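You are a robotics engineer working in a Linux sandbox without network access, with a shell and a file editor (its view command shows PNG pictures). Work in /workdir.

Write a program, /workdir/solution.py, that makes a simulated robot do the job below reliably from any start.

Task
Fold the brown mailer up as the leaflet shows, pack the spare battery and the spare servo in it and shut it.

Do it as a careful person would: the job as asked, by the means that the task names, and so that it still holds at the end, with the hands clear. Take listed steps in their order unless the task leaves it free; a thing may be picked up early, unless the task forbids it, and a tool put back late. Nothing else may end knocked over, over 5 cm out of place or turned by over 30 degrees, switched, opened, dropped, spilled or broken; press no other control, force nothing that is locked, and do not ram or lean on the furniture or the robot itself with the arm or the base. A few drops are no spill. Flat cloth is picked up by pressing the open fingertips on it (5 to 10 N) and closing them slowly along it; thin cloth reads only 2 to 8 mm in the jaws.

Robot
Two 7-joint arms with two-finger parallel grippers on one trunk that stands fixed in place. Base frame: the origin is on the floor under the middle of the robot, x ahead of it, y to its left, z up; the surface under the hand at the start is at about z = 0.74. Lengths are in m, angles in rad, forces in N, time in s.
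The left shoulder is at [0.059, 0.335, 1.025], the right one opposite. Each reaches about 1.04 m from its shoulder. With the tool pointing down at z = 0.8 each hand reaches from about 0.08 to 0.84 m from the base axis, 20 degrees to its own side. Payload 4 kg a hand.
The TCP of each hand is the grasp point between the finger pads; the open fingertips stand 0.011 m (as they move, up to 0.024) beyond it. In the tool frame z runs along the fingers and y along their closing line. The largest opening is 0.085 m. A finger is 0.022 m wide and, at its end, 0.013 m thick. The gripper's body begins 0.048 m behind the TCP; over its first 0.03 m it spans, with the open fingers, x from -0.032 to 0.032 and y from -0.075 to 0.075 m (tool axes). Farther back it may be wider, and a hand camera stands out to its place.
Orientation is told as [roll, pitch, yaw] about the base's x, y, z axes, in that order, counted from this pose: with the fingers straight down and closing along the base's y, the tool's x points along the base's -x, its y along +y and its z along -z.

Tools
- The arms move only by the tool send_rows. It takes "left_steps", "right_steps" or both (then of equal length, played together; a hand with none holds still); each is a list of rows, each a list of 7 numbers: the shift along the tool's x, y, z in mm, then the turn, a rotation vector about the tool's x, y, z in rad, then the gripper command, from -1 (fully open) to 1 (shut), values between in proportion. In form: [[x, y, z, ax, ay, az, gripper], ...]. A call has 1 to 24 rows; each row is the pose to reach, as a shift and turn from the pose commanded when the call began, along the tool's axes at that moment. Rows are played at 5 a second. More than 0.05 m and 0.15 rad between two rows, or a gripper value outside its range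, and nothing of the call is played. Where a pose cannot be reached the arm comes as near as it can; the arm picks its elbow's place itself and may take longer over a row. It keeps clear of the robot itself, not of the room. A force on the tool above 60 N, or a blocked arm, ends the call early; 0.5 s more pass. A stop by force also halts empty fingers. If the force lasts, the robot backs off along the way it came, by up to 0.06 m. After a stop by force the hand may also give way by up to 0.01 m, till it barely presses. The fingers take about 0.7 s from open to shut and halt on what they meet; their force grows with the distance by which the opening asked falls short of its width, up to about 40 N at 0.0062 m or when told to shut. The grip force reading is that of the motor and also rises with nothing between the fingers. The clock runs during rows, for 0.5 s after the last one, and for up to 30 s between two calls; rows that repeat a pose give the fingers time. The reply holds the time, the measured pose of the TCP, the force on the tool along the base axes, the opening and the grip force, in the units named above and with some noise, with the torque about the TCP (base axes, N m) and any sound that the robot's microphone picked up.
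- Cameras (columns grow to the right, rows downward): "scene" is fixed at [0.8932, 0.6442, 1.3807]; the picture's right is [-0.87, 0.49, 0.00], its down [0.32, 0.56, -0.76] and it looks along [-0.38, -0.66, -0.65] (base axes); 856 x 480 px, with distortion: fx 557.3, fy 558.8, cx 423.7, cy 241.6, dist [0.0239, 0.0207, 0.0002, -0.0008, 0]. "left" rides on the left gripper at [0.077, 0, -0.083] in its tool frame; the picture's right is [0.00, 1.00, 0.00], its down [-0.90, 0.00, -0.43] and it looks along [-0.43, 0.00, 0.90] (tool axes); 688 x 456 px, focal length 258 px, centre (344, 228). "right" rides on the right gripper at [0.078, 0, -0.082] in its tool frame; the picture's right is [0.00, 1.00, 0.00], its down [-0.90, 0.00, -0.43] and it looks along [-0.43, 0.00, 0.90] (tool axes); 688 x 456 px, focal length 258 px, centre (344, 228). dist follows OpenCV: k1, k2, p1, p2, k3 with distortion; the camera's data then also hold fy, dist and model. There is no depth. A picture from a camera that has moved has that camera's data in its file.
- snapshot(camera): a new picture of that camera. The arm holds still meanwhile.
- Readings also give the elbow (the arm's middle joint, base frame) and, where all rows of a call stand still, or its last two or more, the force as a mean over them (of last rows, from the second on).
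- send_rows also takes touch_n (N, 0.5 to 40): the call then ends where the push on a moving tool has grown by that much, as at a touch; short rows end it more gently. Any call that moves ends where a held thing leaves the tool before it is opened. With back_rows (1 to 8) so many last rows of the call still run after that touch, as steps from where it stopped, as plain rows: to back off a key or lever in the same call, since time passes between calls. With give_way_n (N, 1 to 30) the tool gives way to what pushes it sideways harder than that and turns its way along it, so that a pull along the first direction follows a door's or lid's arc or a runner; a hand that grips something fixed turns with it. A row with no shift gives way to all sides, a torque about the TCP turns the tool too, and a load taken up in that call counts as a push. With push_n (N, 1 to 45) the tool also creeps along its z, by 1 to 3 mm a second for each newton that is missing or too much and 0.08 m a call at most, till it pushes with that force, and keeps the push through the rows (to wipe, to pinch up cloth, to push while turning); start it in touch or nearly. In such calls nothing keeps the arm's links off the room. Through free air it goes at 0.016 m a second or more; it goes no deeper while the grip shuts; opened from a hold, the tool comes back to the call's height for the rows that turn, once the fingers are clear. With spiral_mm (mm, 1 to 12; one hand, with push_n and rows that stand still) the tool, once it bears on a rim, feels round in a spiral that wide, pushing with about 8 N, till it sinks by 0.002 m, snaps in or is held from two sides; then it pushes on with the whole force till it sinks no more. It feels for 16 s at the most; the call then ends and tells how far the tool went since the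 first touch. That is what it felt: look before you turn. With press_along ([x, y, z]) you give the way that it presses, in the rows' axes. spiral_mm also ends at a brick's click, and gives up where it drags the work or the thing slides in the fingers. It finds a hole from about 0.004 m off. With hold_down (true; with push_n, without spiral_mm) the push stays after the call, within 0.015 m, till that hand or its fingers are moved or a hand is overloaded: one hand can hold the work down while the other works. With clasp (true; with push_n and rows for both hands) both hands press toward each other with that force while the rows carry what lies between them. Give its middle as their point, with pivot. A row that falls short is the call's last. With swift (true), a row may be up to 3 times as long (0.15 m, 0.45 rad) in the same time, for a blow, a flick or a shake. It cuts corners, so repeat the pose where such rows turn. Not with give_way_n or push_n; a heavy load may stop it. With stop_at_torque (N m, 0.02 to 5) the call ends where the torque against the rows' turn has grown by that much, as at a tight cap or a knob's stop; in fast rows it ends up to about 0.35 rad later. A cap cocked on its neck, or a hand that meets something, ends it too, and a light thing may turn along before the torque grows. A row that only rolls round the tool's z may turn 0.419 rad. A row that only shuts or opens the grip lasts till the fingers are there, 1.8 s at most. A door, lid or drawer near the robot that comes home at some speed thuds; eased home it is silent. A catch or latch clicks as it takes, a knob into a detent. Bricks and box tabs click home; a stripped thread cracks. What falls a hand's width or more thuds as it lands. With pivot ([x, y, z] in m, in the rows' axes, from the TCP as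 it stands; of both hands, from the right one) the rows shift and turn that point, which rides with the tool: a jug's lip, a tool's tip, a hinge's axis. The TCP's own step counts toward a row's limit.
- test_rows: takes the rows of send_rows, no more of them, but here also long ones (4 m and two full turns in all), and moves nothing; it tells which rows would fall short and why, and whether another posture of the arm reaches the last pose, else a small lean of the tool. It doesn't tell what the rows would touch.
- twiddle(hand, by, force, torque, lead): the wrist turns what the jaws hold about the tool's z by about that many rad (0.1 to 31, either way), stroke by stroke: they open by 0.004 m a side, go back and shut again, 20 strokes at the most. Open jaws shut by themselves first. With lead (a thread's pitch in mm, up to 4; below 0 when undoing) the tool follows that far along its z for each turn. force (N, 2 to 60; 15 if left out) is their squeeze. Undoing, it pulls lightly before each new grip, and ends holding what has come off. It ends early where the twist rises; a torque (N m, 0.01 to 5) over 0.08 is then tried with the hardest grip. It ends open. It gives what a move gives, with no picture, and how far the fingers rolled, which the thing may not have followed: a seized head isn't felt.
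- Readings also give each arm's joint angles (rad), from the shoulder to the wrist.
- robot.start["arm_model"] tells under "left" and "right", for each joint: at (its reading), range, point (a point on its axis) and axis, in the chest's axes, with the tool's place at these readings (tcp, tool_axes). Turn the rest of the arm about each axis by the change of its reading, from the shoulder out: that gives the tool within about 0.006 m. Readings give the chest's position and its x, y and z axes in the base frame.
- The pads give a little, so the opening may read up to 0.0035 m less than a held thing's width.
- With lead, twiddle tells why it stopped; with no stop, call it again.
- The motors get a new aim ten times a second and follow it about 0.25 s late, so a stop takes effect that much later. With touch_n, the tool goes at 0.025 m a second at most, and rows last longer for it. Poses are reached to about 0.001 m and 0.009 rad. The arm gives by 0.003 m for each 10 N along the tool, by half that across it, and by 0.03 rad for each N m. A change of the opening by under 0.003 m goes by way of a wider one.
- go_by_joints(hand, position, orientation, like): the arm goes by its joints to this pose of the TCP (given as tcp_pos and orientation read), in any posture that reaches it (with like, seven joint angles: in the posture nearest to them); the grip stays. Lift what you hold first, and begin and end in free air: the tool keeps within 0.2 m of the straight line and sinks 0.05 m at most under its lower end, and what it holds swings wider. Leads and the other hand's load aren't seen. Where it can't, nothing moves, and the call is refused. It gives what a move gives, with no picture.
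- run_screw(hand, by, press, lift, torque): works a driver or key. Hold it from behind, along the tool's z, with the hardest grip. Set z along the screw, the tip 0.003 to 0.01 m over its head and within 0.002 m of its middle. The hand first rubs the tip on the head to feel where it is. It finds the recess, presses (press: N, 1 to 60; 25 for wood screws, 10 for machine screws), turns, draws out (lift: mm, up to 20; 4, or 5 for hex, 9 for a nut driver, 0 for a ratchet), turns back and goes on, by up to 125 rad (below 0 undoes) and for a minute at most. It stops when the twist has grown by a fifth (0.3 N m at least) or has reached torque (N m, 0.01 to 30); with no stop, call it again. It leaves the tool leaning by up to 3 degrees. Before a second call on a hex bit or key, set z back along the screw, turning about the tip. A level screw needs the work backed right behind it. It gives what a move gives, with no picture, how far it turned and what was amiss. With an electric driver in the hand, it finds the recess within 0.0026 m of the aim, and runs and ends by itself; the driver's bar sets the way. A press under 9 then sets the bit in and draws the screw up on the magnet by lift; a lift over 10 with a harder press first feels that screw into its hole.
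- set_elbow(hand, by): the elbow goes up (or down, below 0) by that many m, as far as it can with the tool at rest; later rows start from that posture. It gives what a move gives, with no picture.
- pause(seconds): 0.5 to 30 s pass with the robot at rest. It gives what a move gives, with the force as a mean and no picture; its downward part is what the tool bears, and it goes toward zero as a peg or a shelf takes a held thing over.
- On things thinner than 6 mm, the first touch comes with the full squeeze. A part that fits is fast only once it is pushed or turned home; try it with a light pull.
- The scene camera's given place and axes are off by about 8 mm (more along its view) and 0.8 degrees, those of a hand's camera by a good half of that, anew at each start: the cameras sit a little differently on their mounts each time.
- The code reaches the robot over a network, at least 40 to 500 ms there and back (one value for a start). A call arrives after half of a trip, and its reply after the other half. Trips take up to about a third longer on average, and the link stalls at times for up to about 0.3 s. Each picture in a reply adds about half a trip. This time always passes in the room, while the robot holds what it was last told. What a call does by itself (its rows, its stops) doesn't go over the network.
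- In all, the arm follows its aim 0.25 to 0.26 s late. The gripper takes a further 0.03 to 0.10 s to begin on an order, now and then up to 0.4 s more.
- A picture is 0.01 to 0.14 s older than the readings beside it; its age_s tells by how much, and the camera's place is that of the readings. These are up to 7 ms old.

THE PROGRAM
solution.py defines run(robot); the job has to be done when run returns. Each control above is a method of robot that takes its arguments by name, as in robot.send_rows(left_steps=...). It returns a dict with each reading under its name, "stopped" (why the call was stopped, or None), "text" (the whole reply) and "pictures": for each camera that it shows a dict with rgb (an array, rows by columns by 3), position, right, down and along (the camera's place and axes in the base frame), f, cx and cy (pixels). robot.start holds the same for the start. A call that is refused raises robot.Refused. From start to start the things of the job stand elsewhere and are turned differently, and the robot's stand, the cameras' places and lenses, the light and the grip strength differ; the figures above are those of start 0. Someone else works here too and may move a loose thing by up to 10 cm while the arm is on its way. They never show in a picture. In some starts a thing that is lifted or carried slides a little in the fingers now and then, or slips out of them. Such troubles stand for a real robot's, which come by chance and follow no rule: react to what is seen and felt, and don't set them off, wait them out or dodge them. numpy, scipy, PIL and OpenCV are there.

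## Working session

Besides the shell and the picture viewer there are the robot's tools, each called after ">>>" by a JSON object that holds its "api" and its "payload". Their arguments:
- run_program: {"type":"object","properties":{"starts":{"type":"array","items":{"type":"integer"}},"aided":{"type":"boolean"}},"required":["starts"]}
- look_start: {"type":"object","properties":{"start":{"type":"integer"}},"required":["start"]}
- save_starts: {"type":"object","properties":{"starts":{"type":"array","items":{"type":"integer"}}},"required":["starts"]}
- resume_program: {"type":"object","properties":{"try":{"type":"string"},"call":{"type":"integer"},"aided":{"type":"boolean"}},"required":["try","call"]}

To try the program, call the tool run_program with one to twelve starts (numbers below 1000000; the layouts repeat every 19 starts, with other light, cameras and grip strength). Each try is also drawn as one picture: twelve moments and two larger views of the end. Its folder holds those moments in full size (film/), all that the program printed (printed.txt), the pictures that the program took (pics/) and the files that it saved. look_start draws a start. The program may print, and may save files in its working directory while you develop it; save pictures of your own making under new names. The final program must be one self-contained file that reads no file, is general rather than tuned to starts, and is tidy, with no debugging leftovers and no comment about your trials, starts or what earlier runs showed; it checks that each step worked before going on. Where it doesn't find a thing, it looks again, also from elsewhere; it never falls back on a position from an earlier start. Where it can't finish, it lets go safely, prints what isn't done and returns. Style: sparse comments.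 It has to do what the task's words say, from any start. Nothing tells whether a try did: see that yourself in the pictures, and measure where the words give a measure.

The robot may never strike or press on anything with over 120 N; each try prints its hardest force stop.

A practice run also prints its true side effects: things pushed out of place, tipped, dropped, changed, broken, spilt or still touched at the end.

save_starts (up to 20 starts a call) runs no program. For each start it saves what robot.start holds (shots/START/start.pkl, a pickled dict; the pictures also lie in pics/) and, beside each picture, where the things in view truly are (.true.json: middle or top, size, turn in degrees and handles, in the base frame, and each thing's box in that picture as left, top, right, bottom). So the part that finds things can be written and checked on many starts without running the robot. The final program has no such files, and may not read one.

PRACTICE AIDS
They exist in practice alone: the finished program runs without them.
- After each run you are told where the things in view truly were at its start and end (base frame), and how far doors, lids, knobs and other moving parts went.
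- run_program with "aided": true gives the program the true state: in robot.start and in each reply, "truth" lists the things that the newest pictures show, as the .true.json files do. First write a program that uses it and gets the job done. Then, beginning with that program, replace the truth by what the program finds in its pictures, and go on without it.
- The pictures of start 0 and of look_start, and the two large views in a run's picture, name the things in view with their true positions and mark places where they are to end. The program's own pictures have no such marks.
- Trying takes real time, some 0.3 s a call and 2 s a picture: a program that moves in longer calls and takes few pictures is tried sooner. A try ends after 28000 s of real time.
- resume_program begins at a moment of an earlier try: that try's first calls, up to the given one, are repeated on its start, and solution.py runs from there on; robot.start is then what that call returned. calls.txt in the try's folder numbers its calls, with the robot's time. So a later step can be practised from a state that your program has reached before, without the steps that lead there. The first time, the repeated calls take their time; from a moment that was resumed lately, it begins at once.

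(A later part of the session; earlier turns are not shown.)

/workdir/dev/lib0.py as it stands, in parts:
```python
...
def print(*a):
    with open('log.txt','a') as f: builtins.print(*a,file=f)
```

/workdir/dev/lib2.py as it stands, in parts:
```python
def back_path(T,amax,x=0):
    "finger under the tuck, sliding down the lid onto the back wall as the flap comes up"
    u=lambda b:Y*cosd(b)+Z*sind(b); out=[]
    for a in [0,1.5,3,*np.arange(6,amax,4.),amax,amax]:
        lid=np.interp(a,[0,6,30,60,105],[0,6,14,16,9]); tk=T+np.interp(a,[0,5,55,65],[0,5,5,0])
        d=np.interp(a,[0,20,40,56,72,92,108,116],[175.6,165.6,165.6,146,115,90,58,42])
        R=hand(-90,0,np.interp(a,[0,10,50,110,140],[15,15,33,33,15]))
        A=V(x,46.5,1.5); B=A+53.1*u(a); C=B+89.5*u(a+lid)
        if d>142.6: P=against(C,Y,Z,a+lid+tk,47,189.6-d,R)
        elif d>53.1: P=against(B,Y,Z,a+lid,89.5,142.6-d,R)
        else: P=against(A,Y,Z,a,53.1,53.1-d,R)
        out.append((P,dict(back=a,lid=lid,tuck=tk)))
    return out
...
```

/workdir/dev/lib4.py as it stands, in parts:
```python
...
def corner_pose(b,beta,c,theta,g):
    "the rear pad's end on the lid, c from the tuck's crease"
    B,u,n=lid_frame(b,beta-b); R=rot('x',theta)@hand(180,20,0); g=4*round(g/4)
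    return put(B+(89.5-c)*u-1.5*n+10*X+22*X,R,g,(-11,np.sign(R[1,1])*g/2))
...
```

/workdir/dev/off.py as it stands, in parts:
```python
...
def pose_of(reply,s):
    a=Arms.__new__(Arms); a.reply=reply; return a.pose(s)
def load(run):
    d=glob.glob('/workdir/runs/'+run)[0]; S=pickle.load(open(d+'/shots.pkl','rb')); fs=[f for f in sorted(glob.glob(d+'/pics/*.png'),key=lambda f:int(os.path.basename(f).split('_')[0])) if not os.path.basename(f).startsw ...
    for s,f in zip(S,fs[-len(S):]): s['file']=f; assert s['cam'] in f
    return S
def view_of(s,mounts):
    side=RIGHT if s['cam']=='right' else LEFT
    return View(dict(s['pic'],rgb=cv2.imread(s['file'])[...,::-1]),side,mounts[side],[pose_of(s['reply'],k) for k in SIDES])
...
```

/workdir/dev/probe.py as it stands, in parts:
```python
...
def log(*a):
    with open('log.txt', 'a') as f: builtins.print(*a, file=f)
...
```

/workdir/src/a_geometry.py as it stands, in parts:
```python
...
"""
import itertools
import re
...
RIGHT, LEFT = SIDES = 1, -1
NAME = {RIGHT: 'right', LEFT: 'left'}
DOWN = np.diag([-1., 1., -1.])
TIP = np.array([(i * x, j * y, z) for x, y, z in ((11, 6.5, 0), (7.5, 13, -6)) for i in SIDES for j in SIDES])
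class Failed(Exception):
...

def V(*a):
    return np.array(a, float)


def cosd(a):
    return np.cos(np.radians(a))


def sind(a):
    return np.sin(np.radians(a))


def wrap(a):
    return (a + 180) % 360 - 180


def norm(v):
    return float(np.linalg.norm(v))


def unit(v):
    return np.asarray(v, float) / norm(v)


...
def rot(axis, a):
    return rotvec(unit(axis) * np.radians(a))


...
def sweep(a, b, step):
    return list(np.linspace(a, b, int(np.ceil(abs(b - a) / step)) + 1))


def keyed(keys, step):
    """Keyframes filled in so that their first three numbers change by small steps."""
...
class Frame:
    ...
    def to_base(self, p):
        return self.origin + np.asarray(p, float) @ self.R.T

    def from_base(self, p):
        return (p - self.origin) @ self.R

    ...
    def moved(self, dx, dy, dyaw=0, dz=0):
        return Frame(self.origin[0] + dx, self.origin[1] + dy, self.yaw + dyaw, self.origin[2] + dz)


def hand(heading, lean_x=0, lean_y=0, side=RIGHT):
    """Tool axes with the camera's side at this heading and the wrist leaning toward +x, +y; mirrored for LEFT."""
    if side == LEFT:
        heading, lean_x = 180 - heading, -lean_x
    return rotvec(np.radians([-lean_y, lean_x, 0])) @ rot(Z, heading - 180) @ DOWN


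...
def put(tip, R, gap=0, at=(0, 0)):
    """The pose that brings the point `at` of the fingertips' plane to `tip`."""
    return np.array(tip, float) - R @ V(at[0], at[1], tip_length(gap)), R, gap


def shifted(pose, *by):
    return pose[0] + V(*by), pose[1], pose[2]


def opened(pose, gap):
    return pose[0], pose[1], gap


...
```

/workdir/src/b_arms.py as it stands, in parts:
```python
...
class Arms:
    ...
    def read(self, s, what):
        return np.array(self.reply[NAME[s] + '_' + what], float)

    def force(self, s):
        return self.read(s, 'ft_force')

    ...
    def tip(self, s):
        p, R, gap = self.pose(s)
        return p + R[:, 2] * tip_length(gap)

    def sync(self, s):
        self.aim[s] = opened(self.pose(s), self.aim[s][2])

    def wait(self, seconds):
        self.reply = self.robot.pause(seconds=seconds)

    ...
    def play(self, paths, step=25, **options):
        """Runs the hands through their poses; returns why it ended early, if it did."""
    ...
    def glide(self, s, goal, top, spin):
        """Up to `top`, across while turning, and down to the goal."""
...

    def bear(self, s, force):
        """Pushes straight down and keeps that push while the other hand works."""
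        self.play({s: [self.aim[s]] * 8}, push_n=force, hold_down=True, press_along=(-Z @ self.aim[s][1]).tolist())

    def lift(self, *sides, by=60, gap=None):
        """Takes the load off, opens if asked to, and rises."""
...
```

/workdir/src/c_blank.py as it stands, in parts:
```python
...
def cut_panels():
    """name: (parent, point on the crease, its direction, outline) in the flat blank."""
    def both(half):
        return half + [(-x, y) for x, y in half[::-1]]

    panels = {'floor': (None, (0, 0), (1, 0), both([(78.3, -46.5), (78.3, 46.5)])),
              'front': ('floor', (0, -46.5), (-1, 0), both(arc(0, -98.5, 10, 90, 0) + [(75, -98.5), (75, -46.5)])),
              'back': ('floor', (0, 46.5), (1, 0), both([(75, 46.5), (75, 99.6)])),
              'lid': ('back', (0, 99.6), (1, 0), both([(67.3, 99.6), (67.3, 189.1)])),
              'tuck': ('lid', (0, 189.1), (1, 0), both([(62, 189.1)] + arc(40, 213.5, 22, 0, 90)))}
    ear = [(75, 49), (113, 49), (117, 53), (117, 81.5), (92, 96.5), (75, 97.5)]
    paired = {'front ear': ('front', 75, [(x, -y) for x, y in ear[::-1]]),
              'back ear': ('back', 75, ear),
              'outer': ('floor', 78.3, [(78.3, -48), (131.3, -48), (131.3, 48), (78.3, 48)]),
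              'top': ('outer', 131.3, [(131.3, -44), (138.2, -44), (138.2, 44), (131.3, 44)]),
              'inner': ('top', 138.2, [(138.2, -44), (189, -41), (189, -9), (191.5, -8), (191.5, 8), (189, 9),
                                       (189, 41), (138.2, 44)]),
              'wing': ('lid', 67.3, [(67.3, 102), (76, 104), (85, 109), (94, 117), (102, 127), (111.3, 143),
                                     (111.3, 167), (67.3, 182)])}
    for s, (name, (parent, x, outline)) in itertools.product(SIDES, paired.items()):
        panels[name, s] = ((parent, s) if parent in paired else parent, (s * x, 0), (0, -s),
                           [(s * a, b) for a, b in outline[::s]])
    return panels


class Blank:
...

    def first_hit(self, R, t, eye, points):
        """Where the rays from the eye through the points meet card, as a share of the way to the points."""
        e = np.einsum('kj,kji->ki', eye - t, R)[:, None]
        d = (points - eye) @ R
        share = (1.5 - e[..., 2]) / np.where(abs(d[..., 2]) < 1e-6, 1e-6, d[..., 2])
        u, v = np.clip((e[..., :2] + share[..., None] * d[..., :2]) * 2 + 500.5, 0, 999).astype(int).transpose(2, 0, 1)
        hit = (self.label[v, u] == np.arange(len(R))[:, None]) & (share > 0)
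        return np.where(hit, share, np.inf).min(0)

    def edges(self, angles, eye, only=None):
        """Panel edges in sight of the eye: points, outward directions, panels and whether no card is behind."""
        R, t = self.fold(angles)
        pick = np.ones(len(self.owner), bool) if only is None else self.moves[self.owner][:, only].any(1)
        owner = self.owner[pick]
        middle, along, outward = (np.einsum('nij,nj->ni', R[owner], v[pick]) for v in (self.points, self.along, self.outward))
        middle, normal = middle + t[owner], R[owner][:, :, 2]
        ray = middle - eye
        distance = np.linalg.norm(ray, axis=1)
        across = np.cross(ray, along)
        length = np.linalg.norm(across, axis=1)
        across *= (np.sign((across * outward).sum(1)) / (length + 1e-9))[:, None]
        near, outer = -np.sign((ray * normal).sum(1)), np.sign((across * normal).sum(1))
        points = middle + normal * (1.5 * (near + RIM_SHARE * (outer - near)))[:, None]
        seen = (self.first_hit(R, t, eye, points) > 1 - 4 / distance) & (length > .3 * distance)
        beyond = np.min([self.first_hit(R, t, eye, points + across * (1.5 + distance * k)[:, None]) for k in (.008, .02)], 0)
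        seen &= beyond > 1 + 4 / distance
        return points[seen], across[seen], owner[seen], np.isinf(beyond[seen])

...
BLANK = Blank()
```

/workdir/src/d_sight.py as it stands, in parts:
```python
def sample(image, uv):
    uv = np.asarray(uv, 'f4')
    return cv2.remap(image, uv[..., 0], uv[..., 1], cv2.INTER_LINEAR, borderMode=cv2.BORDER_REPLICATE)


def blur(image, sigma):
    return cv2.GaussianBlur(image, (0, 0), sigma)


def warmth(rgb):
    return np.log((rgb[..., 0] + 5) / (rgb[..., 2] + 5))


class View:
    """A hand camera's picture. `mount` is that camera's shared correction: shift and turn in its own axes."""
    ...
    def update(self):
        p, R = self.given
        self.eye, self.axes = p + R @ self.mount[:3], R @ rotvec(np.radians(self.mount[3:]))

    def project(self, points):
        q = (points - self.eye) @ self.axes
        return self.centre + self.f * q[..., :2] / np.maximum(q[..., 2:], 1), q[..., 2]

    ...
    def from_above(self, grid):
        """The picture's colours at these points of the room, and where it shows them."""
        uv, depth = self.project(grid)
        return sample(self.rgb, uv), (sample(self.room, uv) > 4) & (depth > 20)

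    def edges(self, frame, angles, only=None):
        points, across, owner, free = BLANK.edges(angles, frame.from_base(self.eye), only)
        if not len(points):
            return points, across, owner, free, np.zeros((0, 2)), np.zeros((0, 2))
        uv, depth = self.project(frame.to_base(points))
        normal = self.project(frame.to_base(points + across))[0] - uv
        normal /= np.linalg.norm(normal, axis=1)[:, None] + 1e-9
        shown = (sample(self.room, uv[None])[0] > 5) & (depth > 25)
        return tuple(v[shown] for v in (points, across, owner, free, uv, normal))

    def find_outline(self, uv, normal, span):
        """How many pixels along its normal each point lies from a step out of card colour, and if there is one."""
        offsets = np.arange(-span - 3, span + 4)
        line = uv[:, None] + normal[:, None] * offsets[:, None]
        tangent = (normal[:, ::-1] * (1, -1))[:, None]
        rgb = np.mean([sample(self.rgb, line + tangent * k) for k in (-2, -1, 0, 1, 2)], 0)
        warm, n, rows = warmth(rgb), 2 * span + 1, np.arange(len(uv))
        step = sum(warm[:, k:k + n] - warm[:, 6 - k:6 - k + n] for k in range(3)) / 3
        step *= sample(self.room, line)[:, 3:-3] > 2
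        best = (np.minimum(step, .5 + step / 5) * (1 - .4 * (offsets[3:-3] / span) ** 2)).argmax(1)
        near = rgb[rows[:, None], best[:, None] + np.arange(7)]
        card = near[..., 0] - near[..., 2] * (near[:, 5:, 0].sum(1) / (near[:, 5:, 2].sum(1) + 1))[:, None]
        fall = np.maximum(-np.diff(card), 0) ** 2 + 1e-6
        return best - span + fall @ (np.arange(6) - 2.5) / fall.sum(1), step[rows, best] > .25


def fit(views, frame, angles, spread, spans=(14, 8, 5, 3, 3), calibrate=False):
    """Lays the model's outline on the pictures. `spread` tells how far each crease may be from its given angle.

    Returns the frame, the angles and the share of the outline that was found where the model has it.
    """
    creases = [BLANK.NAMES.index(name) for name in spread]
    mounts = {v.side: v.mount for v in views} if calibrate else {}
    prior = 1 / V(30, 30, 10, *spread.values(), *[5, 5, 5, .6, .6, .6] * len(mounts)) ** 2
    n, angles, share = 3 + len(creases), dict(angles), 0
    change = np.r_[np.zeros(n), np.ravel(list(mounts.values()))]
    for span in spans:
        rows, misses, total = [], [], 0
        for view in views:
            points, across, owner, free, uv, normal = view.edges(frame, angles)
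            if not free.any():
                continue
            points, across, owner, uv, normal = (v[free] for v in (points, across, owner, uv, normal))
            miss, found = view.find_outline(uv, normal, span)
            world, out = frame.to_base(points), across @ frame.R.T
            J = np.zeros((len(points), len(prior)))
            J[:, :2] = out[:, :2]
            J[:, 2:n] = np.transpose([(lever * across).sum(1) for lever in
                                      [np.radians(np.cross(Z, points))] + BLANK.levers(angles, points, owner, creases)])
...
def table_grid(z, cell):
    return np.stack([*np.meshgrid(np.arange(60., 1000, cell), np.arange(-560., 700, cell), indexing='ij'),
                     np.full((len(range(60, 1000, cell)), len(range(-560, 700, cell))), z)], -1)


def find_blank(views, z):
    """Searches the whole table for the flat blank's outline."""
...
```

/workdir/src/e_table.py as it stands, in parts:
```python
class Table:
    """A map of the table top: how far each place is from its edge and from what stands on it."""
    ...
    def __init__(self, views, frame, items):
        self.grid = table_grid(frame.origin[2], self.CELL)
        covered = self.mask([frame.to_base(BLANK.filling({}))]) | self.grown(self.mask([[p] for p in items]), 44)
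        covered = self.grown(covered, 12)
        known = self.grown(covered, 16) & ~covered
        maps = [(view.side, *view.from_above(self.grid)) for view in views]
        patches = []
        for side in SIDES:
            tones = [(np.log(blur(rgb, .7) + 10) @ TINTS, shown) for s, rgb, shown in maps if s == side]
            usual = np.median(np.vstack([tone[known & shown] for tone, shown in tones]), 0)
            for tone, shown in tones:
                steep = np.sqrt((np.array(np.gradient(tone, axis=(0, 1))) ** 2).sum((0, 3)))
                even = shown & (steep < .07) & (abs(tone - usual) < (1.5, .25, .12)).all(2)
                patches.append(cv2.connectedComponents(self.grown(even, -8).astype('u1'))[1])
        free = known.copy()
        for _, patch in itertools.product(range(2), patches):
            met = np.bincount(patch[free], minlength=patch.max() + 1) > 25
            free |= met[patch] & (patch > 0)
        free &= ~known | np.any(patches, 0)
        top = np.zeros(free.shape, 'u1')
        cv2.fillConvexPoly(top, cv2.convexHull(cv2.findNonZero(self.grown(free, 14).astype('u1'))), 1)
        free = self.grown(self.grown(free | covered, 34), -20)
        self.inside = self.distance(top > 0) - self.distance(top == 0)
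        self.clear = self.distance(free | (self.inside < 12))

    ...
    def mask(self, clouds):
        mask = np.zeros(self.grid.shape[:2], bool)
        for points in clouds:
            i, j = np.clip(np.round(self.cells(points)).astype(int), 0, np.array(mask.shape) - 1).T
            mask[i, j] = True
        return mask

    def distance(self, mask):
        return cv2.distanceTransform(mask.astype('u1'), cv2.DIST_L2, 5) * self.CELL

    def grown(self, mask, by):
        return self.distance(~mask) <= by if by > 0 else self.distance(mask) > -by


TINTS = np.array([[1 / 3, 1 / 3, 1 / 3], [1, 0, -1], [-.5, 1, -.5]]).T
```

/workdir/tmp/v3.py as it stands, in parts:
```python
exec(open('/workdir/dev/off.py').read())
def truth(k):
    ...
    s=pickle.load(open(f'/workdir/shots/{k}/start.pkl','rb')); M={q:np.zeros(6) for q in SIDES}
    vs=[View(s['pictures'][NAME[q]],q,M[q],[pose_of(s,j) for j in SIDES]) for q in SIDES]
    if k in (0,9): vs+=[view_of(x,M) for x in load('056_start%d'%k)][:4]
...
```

View /workdir/tmp/a.png

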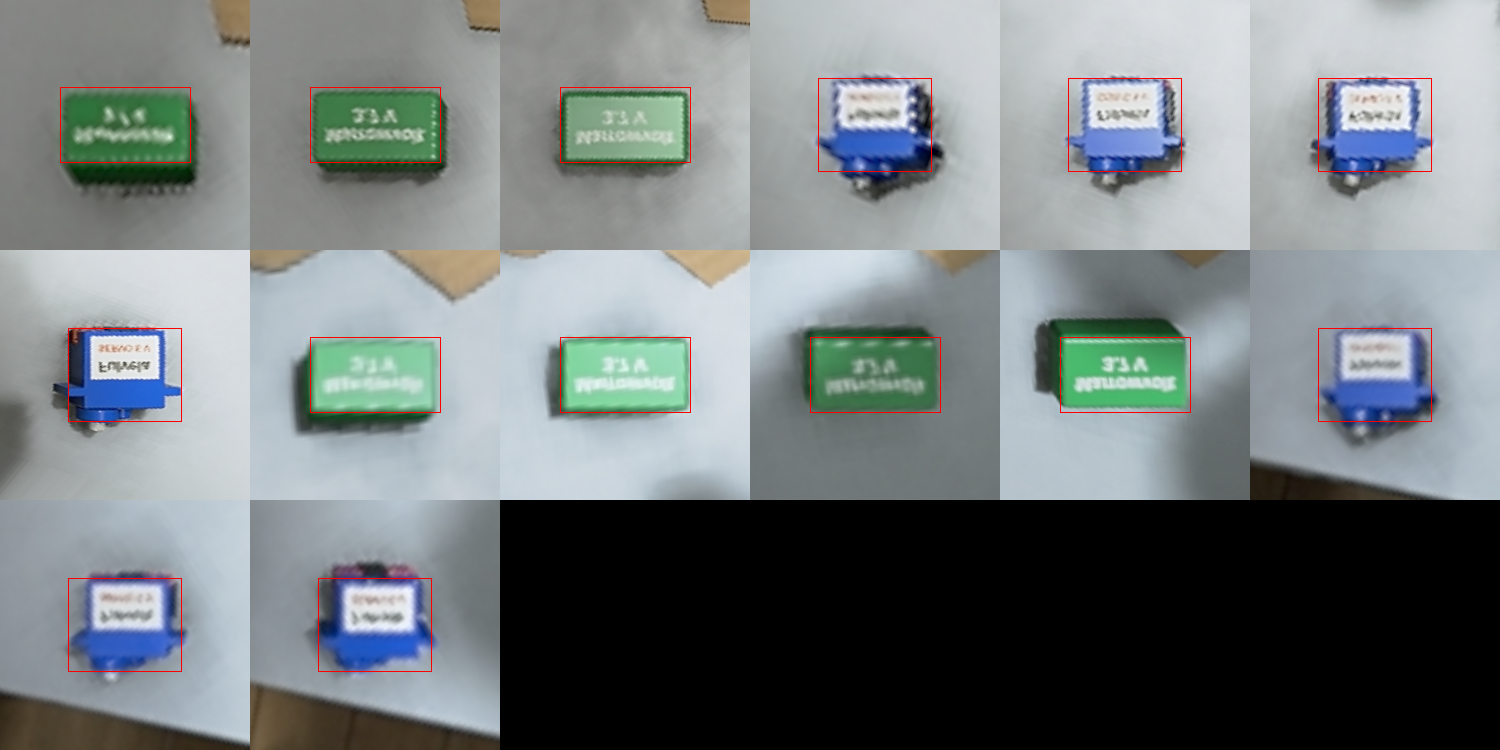

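```bash
cd /workdir && python3 - <<'E'
p='/workdir/src/d_sight.py'; s=open(p).read()
s=s.replace('''    def edges(self, frame, angles, only=None):
        points, across, owner, free = BLANK.edges(angles, frame.from_base(self.eye), only)
''','''    def edges(self, frame, angles, panels=None):
        points, across, owner, free = BLANK.edges(angles, frame.from_base(self.eye), panels)
''')
s=s.replace('''    def find_outline(self, uv, normal, span):
        """How many pixels along its normal each point lies from a step out of card colour, and if there is one."""
        offsets = np.arange(-span - 3, span + 4)
        line = uv[:, None] + normal[:, None] * offsets[:, None]
        tangent = (normal[:, ::-1] * (1, -1))[:, None]
        rgb = np.mean([sample(self.rgb, line + tangent * k) for k in (-2, -1, 0, 1, 2)], 0)
        warm, n, rows = warmth(rgb), 2 * span + 1, np.arange(len(uv))
        step = sum(warm[:, k:k + n] - warm[:, 6 - k:6 - k + n] for k in range(3)) / 3
        step *= sample(self.room, line)[:, 3:-3] > 2
        best = (np.minimum(step, .5 + step / 5) * (1 - .4 * (offsets[3:-3] / span) ** 2)).argmax(1)
''','''    def profiles(self, uv, normal, span):
        """The colours across each edge point, and how much the card's colour fades at each pixel on the way."""
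        line = uv[:, None] + normal[:, None] * np.arange(-span - 3, span + 4)[:, None]
        tangent = (normal[:, ::-1] * (1, -1))[:, None]
        rgb = np.mean([sample(self.rgb, line + tangent * k) for k in (-2, -1, 0, 1, 2)], 0)
        warm, n = warmth(rgb), 2 * span + 1
        step = sum(warm[:, k:k + n] - warm[:, 6 - k:6 - k + n] for k in range(3)) / 3
        return rgb, step * (sample(self.room, line)[:, 3:-3] > 2)

    def support(self, frame, angles, panels):
        """By how much the edges of these panels that the picture bears out outnumber the others."""
        _, _, _, free, uv, normal = self.edges(frame, angles, panels)
        if not len(uv):
            return 0
        rgb, step = self.profiles(uv, normal, 2)
        light = np.log(rgb.sum(2) + 15)
        line = np.minimum(abs(light[:, 4:-2] - light[:, 2:-4]).max(1) / .2, 1)
        outline = np.clip((step * (.6, .9, 1, .9, .6)).max(1) / np.maximum(step.max(1), .4), 0, 1)
        card = warmth(rgb[:, :3]).mean(1) > .3
        return (card * np.where(free, np.maximum(outline, .5 * line), .8 * line) - .45).sum()

    def find_outline(self, uv, normal, span):
        """How many pixels along its normal each point lies from a step out of card colour, and if there is one."""
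        (rgb, step), rows = self.profiles(uv, normal, span), np.arange(len(uv))
        best = (np.minimum(step, .5 + step / 5) * (1 - .4 * np.linspace(-1, 1, 2 * span + 1) ** 2)).argmax(1)
''')
s=s.replace("def fit(views, frame, angles, spread, spans=(14, 8, 5, 3, 3), calibrate=False):","def fit(views, frame, angles, spread, panels=None, spans=(14, 8, 5, 3, 3), calibrate=False):")
s=s.replace("uv, normal = view.edges(frame, angles)\n","uv, normal = view.edges(frame, angles, panels)\n")
s=s.rstrip('\n')+'''


def search(views, frame, angles, panels):
    """Searches round the mailer's last place for the outline of these panels."""
    shifts = np.array([(x, y, 0) for x in range(-120, 121, 6) for y in range(-120, 121, 6)])
    slopes = []
    for view in views:
        slope = np.dstack(np.gradient(blur(warmth(view.rgb), 3))[::-1])
        slopes.append(slope / np.maximum(np.linalg.norm(slope, axis=2), .04)[..., None] * (view.room > 5)[..., None])
    found = []
    for turn in range(-48, 49, 4):
        turned, score = frame.moved(0, 0, turn), np.zeros(len(shifts))
        for view, slope in zip(views, slopes):
            points, across, _, free = BLANK.edges(angles, turned.from_base(view.eye), panels)
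            points, across = turned.to_base(points[free][::2]), across[free][::2] @ turned.R.T
            if len(points):
                normal = view.project(points + across)[0] - view.project(points)[0]
                normal /= np.linalg.norm(normal, axis=1)[:, None] + 1e-9
                score -= (sample(slope, view.project(points + shifts[:, None])[0]) * normal).sum((1, 2))
        found.append((score.max(), *shifts[score.argmax(), :2], turn))
    return frame.moved(*max(found)[1:])


def hue(rgb, channel):
    """From 0 to 1: how far this colour channel stands out above the other two."""
    tone = np.log(rgb + 10)
    return np.clip((tone[..., channel] - np.delete(tone, channel, -1).max(-1) - .1) / .2, 0, 1)


def find_item(views, item, z):
    """Searches the whole table for a patch of the item's colour and size."""
    grid = table_grid(z + 12, 4)
    total, count = 0, 0
    for view in views:
        rgb, shown = view.from_above(grid)
        total, count = total + hue(rgb, ITEMS[item].channel) * shown, count + shown
    radius = np.hypot(*np.mgrid[-48:49:4, -48:49:4])
    middle, ring = radius < 22, (radius > 38) & (radius < 49)
    score = cv2.filter2D((total / np.maximum(count, 1)).astype('f4'), -1, middle / middle.sum() - 4 * ring / ring.sum())
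    at = np.unravel_index(score.argmax(), score.shape)
    return grid[at] if score[at] > .15 else None


def find_grip(view, item, near):
    """The frame in which the fingers, closing along x, take the item, and the offset of its middle along y."""
    kind, half = ITEMS[item], 70
    u = np.arange(-half, half + 1.)
    grid = near + np.stack([*np.meshgrid(u, u), np.full((len(u), len(u)), 3)], -1)
    rgb, shown = view.from_above(grid)
    colour = (hue(rgb, kind.channel) * shown).astype('f4')
    square = np.stack(np.meshgrid(u[half - 36:half + 37], u[half - 36:half + 37]), -1)
    found = []
    for (boxes, label, offset), yaw in itertools.product(kind.faces, range(0, 360, 3)):
        local = square @ rot(Z, yaw)[:2, :2]
        depth = [np.minimum(local - b[:2], b[2:] - local).min(2) for b in (label, *boxes)]
        inside = np.clip(np.max(depth[1:], 0) + .5, 0, 1)
        weight = inside * (depth[0] < 0) - (1 - inside) * (np.max(depth[1:], 0) > -7)
        score = cv2.filter2D(colour, -1, weight, borderType=cv2.BORDER_CONSTANT)
        at = np.unravel_index(score.argmax(), score.shape)
        found.append((score[at] / weight[weight > 0].sum(), *grid[at][:2], yaw, offset))
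    score, x, y, yaw, offset = max(found)
    return (Frame(x, y, yaw, near[2] - 12), offset) if score > .45 else None


# Each face that an item may show: its coloured boxes and its label as (x0, y0, x1, y1) about the grip, and its middle.
Item = collections.namedtuple('Item', 'channel width faces')
ITEMS = {'battery': Item(1, 30, [([(-15, -26, 15, 26)], (-7, -21, 7, 21), 0),
                                 ([(-8, -26, 8, 26)], (0, 0, 0, 0), 0)]),
         'servo': Item(2, 33, [([(-16.5, -9.5, 16.5, 21.5), (-22.5, 14.5, 22.5, 18), (-8, 21, 8, 26)], (-14, -10, 14, 11), 8),
                               ([(-8.5, -17, 8.5, 17)], (0, 0, 0, 0), 0)])}


'''
open(p,'w').write(s)
p='/workdir/src/c_blank.py'; s=open(p).read()
s=s.replace("def edges(self, angles, eye, only=None):","def edges(self, angles, eye, panels=None):")
s=s.replace("pick = np.ones(len(self.owner), bool) if only is None else self.moves[self.owner][:, only].any(1)","pick = slice(None) if panels is None else panels[self.owner]")
s=s.replace('''    def first_hit(''','''    def beyond(self, creases):
        """Which panels turn with any of these creases."""
        return self.moves[:, [self.NAMES.index(name) for name in creases]].any(1)

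    def first_hit(''')
open(p,'w').write(s)
p='/workdir/src/a_geometry.py'; s=open(p).read()
s=s.replace("import itertools","import collections\nimport itertools")
s=s.replace('''self.yaw + dyaw, self.origin[2] + dz)
''','''self.yaw + dyaw, self.origin[2] + dz)

    def apart(self, other):
        """How far a point 120 mm from the middle may be from its place in the other frame."""
        return norm(self.origin - other.origin) + 2.1 * abs(wrap(self.yaw - other.yaw))
''')
open(p,'w').write(s)
p='/workdir/src/e_table.py'; s=open(p).read()
s=s.replace("blur(rgb, .7)","blur(rgb, .9)").replace("(steep < .07) & (abs(tone - usual) < (1.5, .25, .12))","(steep < .07) & (abs(tone - usual) < (1.5, .55, .3))").replace("[1, 0, -1], [-.5, 1, -.5]","[2.5, 0, -2.5], [-1.25, 2.5, -1.25]")
s=s.replace('''

TINTS =''','''
    def lack(self, field, origins, points, margin):
        """By how much the worst of the points, set off from each origin, misses the margin."""
        return np.maximum(margin - self.at(field, origins[..., None, :] + points), 0).max(-1)

    def work_places(self, chains):
        """Where to lay the blank for raising its front and back, and where for all the rest."""
        z, R = self.grid[0, 0, 2], rot(Z, -90)
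        origins = np.array([(x, y, z) for x in range(315, 600, 5) for y in range(-180, 220, 10)])

        def both(*points):
            return np.array([(s * x, y, 0) for x, y in points for s in SIDES]) @ R.T

        def stretch(point, pick):
            return pick([chain.stretch(origins + R @ point, DOWN) for chain in chains.values()], 0)

        rim = BLANK.points[::3]
        first = (self.lack(self.inside, origins, both((28, -98.5)), 10) + self.lack(self.inside, origins, both((160, 0)), 20)
                 + self.lack(self.clear, origins, np.vstack([rim @ R.T, both((15, 264))]), 8)
                 + np.maximum(stretch(V(0, 265, 24), np.min) - 690, 0)
                 + np.linalg.norm((origins - V(335, 20, z)) * (.03, .06, 0), axis=1))
        second = (self.lack(self.inside, origins, both((200, -26)), 8)
                  + self.lack(self.clear, origins, np.vstack([rim[rim[:, 1] < 100] @ R.T, both((230, 0))]), 12)
                  + np.linalg.norm((origins - V(450, 10, z)) * .06, axis=1))
        third = (self.lack(self.inside, origins, both((80, -50)), 20) + self.lack(self.clear, origins, both((110, 100)), 12)
                 + np.linalg.norm((origins - V(440, 10, z)) * .06, axis=1))
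        return [Frame(*origins[cost.argmin(), :2], -90, z) for cost in (first, second, third)]

    def route(self, start, goal, points):
        """Frames from start to goal that turn the blank where there is most room."""
        pivot, turn = V(0, 60, 0), wrap(goal.yaw - start.yaw)
        a, b = start.to_base(pivot), goal.to_base(pivot)
        vias = (a + b) / 2 + np.array([(x, y, 0) for x in range(-150, 151, 15) for y in range(-150, 151, 15)])

        def along(via, k):
            share = np.interp(k, [0, .2, .8, 1], [0, 0, 1, 1]) if abs(turn) > 20 else k
            middle = via + (a - via) * max(0, 1 - k / .3) + (b - via) * max(0, k / .3 - 7 / 3)
            return middle, start.yaw + turn * share

        cost = .1 * (np.linalg.norm(vias - a, axis=1) ** 2 + np.linalg.norm(vias - b, axis=1) ** 2) ** .5
        for k in np.linspace(0, 1, 21):
            middle, yaw = along(vias, k)
            turned = (points - pivot) @ rot(Z, yaw).T
            cost += (self.lack(self.clear, middle, turned, 10) + self.lack(self.inside, middle, np.zeros((1, 3)), 100)
                     + np.maximum(170 - middle[:, 0] - turned[:, 0].min(), 0) / 2)
        frames = [start]
        for k in np.linspace(0, 1, 400):
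            middle, yaw = along(vias[cost.argmin()], k)
            frame = Frame(*(middle - rot(Z, yaw) @ pivot)[:2], yaw, a[2])
            if frame.apart(frames[-1]) > 6:
                frames.append(frame)
        return frames + [goal]

    def parking(self, taken, item, others, chain):
        """A place for the item that is clear of the area taken."""
        places = self.grid + V(0, 0, 12)
        stretch = chain.stretch(places, DOWN)
        margins = [self.inside - 40, self.clear - 65, self.distance(~taken) - 55, 670 - stretch, stretch - 290,
                   places[..., 0] - 230, *[np.linalg.norm(places - p, axis=2) - 85 for p in others]]
        cost = np.maximum(-np.array(margins), 0).sum(0) + .03 * np.linalg.norm(places - item, axis=2)
        return places[np.unravel_index(cost.argmin(), cost.shape)]


TINTS =''')
open(p,'w').write(s)
E
cat > src/f_poses.py <<'E'
def swung(out, a, up=Z):
    return out * cosd(a) + up * sind(a)


def bulge(R, direction, points=TIP):
    return float((points @ R.T @ direction).max())


def against(hinge, out, a, length, inset, R):
    """Shut fingers on the outer side of a flap at angle a, their end `inset` from its free edge."""
    along, normal, axis = swung(out, a), swung(out, a - 90), np.cross(out, Z)
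    edge, finger = hinge + length * along + 1.5 * normal, unit(R[:, 2] - axis * (R[:, 2] @ axis))
    if finger @ normal > 0:
        aside = np.cross(axis, finger)
        return put(edge + inset * finger + aside * bulge(R, -aside), R)
    return put(edge - inset * along + normal * bulge(R, -normal), R)


def under(hinge, out, a, length, R):
    return against(hinge, out, a, length, np.interp(a, [0, 45, 70], [10, 12, 15]), R)


def ear_pose(s, end, wall, a):
    """Shut fingers on the outer face of the ear of the front (end -1) or back (end 1) wall."""
    keys = EAR_HAND[end]
    R = hand(*[np.interp(a, keys[0], values) for values in keys[1:]], s)
    wall += np.interp(a, [0, 20, 70, 120], [0, 4, 4, 0 if end < 0 else -8])
    inward = swung(end * Y, wall + 90)
    normal = swung(s * X, a - 90, inward)
    spot = V(s * 75, end * 46.5, 1.5) + 25 * swung(end * Y, wall) + 28 * swung(s * X, a, inward)
    return put(spot + normal * (1.5 + bulge(R, -normal, np.vstack([TIP, TIP - 12 * Z]))), R)


def ear_grip(s, back, gap, away=0):
    turn = rot(X, back - 90)
    R = turn @ hand(270, 0, -20, s)
    return opened(put(V(s * 75, 46.5, 1.5) + turn @ V(0, -19, 27) - R[:, 2] * away, R), gap)


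def side_pose(s, outer, top, inner, inset, lean):
    """Shut fingers on the outer face of the inner wall."""
    hinge = V(s * 78.3, 0, 1.5) + 53 * swung(s * X, outer) + 6.9 * swung(s * X, outer + top)
    return against(hinge, s * X, outer + top + inner, 50.8, inset, hand(270, lean, -10, s))


def iron_pose(s, top, lean, force):
    """The fingertips' end on the ridge over the top strip, pressing with that force."""
    normal = swung(s * X, 90 - lean)
    ridge = V(s * 78.3, 0, 54.5) + 6.9 * swung(s * X, 90 + top) + 3 * normal
    return put(ridge - force * normal * V(.8, 0, .4), hand(270, lean, -8, s))


def straddle(s, outer, height, lean, gap):
    """The open hand over a side wall, the end of its outer pad on the outer wall."""
    R, gap = hand(270, lean, -10, s), 4 * round(gap / 4)
    spot = V(s * 78.3, 0, 1.5) + height * swung(s * X, outer) + 1.5 * swung(s * X, outer - 90)
    return put(spot, R, gap, (0, np.sign(R[0, 1]) * s * gap / 2))


def lid_axes(back, lid):
    return V(0, 46.5, 1.5) + 53.1 * swung(Y, back), swung(Y, back + lid), swung(Y, back + lid + 90)


def wing_pose(s, back, lid, a):
    """One finger of the open hand on a wing, the other behind the lid."""
    hinge, along, inward = lid_axes(back, lid)
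    R = rot(X, back - 90) @ hand(0, 68, 0, s)
    finger, normal = np.sign(R[:, 1] @ inward), swung(s * X, a - 90, inward)
    spot = hinge + 50 * along + s * 67.3 * X + 31 * swung(s * X, a, inward)
    spot += normal * (1.5 + bulge(R, -normal, FINGER * (1, finger, 1)))
    gap = 4 * round((44 if a < 85 else (spot - hinge) @ inward - 1.5 + np.interp(a, [85, 110], [12, 0])) / 4)
    return put(spot, R, gap, (0, finger * (gap / 2 + 3)))


def tuck_grip(back, lid, tuck, gap, away=0):
    hinge, along, inward = lid_axes(back, lid)
    R = rot(X, back + lid + tuck - 90) @ hand(0, 72)
    return opened(put(hinge + 89.5 * along + 32 * X + 28 * swung(along, tuck, inward) - R[:, 2] * away, R), gap)


def corner_pose(back, slope, inset, tilt, gap):
    """The open hand over the corner of lid and tuck, the end of its rear pad on the lid."""
    hinge, along, inward = lid_axes(back, slope - back)
    R, gap = rot(X, tilt) @ hand(180, 20), 4 * round(gap / 4)
    return put(hinge + (89.5 - inset) * along - 1.5 * inward + 32 * X, R, gap, (-11, np.sign(R[1, 1]) * gap / 2))


def corner_key(slope, tuck):
    """The numbers for corner_pose at which the front pad bends the tuck to this angle."""
    span = -25 * X - 1.5 * Z - 28 * swung(X, tuck) - 1.5 * swung(X, tuck - 90)
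    return slope, 25, wrap(slope + np.degrees(np.arctan2(span[2], span[0]))), norm(span)


FINGER = np.array([(s * x, y, z) for x, y, z in ((11, -3, 0), (11, 3.5, 0), (7.5, 10, -6)) for s in SIDES])
# Ear angles, and the hand's heading and leans at each.
EAR_HAND = {1: ([0, 40, 80, 120, 160], [178, 145, 105, 90, 90], [47, 45, 35, 30, 28], [-3, -14, -24, -25, -25]),
            -1: ([0, 60, 160], [270, 270, 270], [20, 20, 12], [-5, -8, -6])}


E
cat > src/g_bench.py <<'E'
class Bench:
    """The two hands, and what their cameras last told about the table, the mailer and the items."""

    def __init__(self, robot):
        self.arms = Arms(robot)
        self.mount = {s: np.zeros(6) for s in SIDES}
        self.z, self.frame, self.table = 740., None, None
        self.angles, self.items, self.holding = {}, {}, {}

    def view(self, s):
        picture = self.arms.robot.snapshot(camera=NAME[s])['pictures'][NAME[s]]
        return View(picture, s, self.mount[s], [self.arms.pose(k) for k in SIDES])

    def views_from(self, x, y, apart, height, heading):
        self.arms.reach({s: (V(x, y - s * apart, self.z + height), hand(s * heading), 85) for s in SIDES})
        return [self.view(s) for s in SIDES]

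    def survey(self):
        """Finds the flat blank and the items, maps the table and corrects the cameras' mounts."""
        y = self.arms.aim[LEFT][0][1] / 4 + self.arms.aim[RIGHT][0][1] / 4
        views = self.views_from(350, y, 190, 350, 180) + self.views_from(510, y, 170, 300, 0)
        frame, score = find_blank(views, self.z)
        check(score > .15, 'the flat mailer was not found')
        views += self.views_from(*frame.to_base((0, 50, 0))[:2], 120, 200, -90)
        self.frame, _, share = fit(views, frame, {}, {}, spans=(14, 14, 8, 5, 3, 3), calibrate=True)
        check(min(fit([view], self.frame, {}, {}, spans=(2,))[2] for view in views[-2:]) > .6, 'the mailer has moved')
        s = self.nearer_hand(self.frame.origin)
        self.arms.reach({s: put(self.frame.to_base((0, 30, 25)), hand(-s * 90)), -s: shifted(self.arms.aim[-s], 0, s * 80, 0)})
        check(self.arms.play({s: [shifted(self.arms.aim[s], 0, 0, -45)]}, step=2, touch_n=3), 'the table was not felt')
        self.arms.wait(.5)
        self.z = self.arms.tip(s)[2] - 3
        self.arms.lift(s)
        self.frame = fit(views, Frame(*self.frame.origin[:2], self.frame.yaw, self.z), {}, {}, calibrate=True)[0]
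        self.find_items(views)
        self.table = Table(views, self.frame, list(self.items.values()))

    def find_items(self, views):
        for item in ITEMS:
            spot = find_item(views, item, self.z)
            if spot is None:
                spot = find_item(views + self.views_from(400, 0, 220, 350, 90), item, self.z)
            check(spot is not None, f'the {item} was not found')
            self.items[item] = spot

    def overview(self, unsure=()):
        """Looks at the mailer from high above."""
        self.let_go()
        x, y, _ = self.frame.origin
        self.rise(230)
        views = self.views_from(np.clip(x + 40, 430, 520), np.clip(y, -60, 100), 150, 290, 0)
        self.locate(views, dict(unsure))
        return views

    def look(self, *sides, unsure=()):
        self.locate([self.view(s) for s in sides or SIDES], dict(unsure))

    def locate(self, views, unsure):
        """Updates the frame and the angles. `unsure` gives the ranges of the creases that may be anywhere."""
        known = ~BLANK.beyond(unsure)
        spread = {name: 5 for name, a in self.angles.items() if a and name[0] != 'top'}
        frame, angles, share = fit(views, self.frame, self.angles, spread, known)
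        if share < .5:
            again = fit(views, search(views, self.frame, self.angles, known), self.angles, spread, known)
            frame, angles, share = again if again[2] > share + .1 else (frame, angles, share)
        check(share > .3, 'the mailer is not in sight')
        for name, (low, high) in unsure.items():
            panels = BLANK.beyond([name])
            angles[name] = max(sweep(low, high, 2), key=lambda a: sum(
                view.support(frame, {**angles, name: a}, panels) for view in views))
            spread[name] = 3
        if unsure:
            frame, angles, _ = fit(views, frame, angles, spread, spans=(6, 4, 3))
        self.frame, self.angles = frame, angles

    def angle(self, *names):
        return [self.angles.get(name, 0) for name in names]

    def nearer_hand(self, point):
        return min(SIDES, key=lambda s: norm(point - self.arms.chain[s].shoulder))

    def reach(self, goals, top=0):
        self.arms.reach({s: self.frame.pose(pose) for s, pose in goals.items()}, self.z + top)

    def arrive(self, goals, top=0, unsure=()):
        """Brings the hands to poses at the mailer and makes sure that it is still there."""
        before = self.frame
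        self.reach(goals, top)
        self.look(unsure=unsure)
        check(self.frame.apart(before) < 20, 'the mailer has moved')

    def move(self, s, poses, step=25):
        stopped = self.arms.play({s: [self.frame.pose(pose) for pose in poses]}, step)
        check(not stopped, f'the {NAME[s]} hand was stopped ({stopped})')

    def nudge(self, s, *by):
        self.arms.play({s: [shifted(self.arms.aim[s], *self.frame.R @ V(*by))]})

    def rise(self, height):
        low = [s for s in SIDES if self.arms.tip(s)[2] < self.z + height - 5]
        if low:
            self.arms.play({s: [shifted(self.arms.aim[s], 0, 0, self.z + height - self.arms.tip(s)[2])] for s in low}, 40)

    def let_go(self, *sides, by=70):
        for s in sides or SIDES:
            if s in self.holding:
                self.arms.lift(s, by=by, gap=self.holding.pop(s))

    def hold_flat(self, s, spot, R, force, bias, other, top):
        """Presses the blank on the table, leaning against the push that is to come."""
        pose = put((*spot, bulge(R, -Z) + 5), R)
        self.arrive({s: shifted(pose, 0, 0, 35), -s: other}, top)
        self.holding[s] = None
        self.move(s, [shifted(pose, 0, 0, 12), shifted(pose, 0, 0, 3), pose])
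        self.arms.bear(s, force)
        if any(bias):
            self.arms.bear(s, force, .8 * (self.frame.R @ V(*bias, 0) + self.arms.force(s) * (1, 1, 0)))

    def hold_front(self, s, other, place):
        """Pinches the front wall, takes the mailer to its place by it and presses it down."""
        def pinch(z, gap):
            return opened(put((s * 42, -46.5 - 40 * cosd(self.angles['front']), z), hand(0, 20, 0, s)), gap)

        if s in self.holding:
            return self.arrive({-s: other})
        self.let_go(-s)
        self.arrive({s: pinch(85, 26), -s: shifted(other, -s * 40, 0, 30)}, 150)
        self.holding[s] = 26
        self.move(s, [pinch(75, 26), pinch(35, 26), pinch(35, 26), pinch(35, 0), pinch(35, 0)])
        check(self.arms.gap(s) < 8, 'the front wall was not pinched')
        if self.frame.apart(place) > 20:
            self.frame = place
            self.reach({-s: shifted(other, -s * 40, 0, 80)})
            self.move(s, [pinch(35, 0)] * 2, 10)
        self.arms.bear(s, 25)
        self.arrive({-s: other})

    def hold_rim(self, s, other):
        """Presses on top of a side wall."""
        def rim(above):
            return put((s * 79.8, -15, 58.5 + above), hand(0, 15, -20, s), 0, (-4, 0))

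        if s in self.holding:
            return self.arrive({-s: other})
        self.let_go(-s)
        self.arrive({s: rim(25), -s: other}, 150)
        self.holding[s] = None
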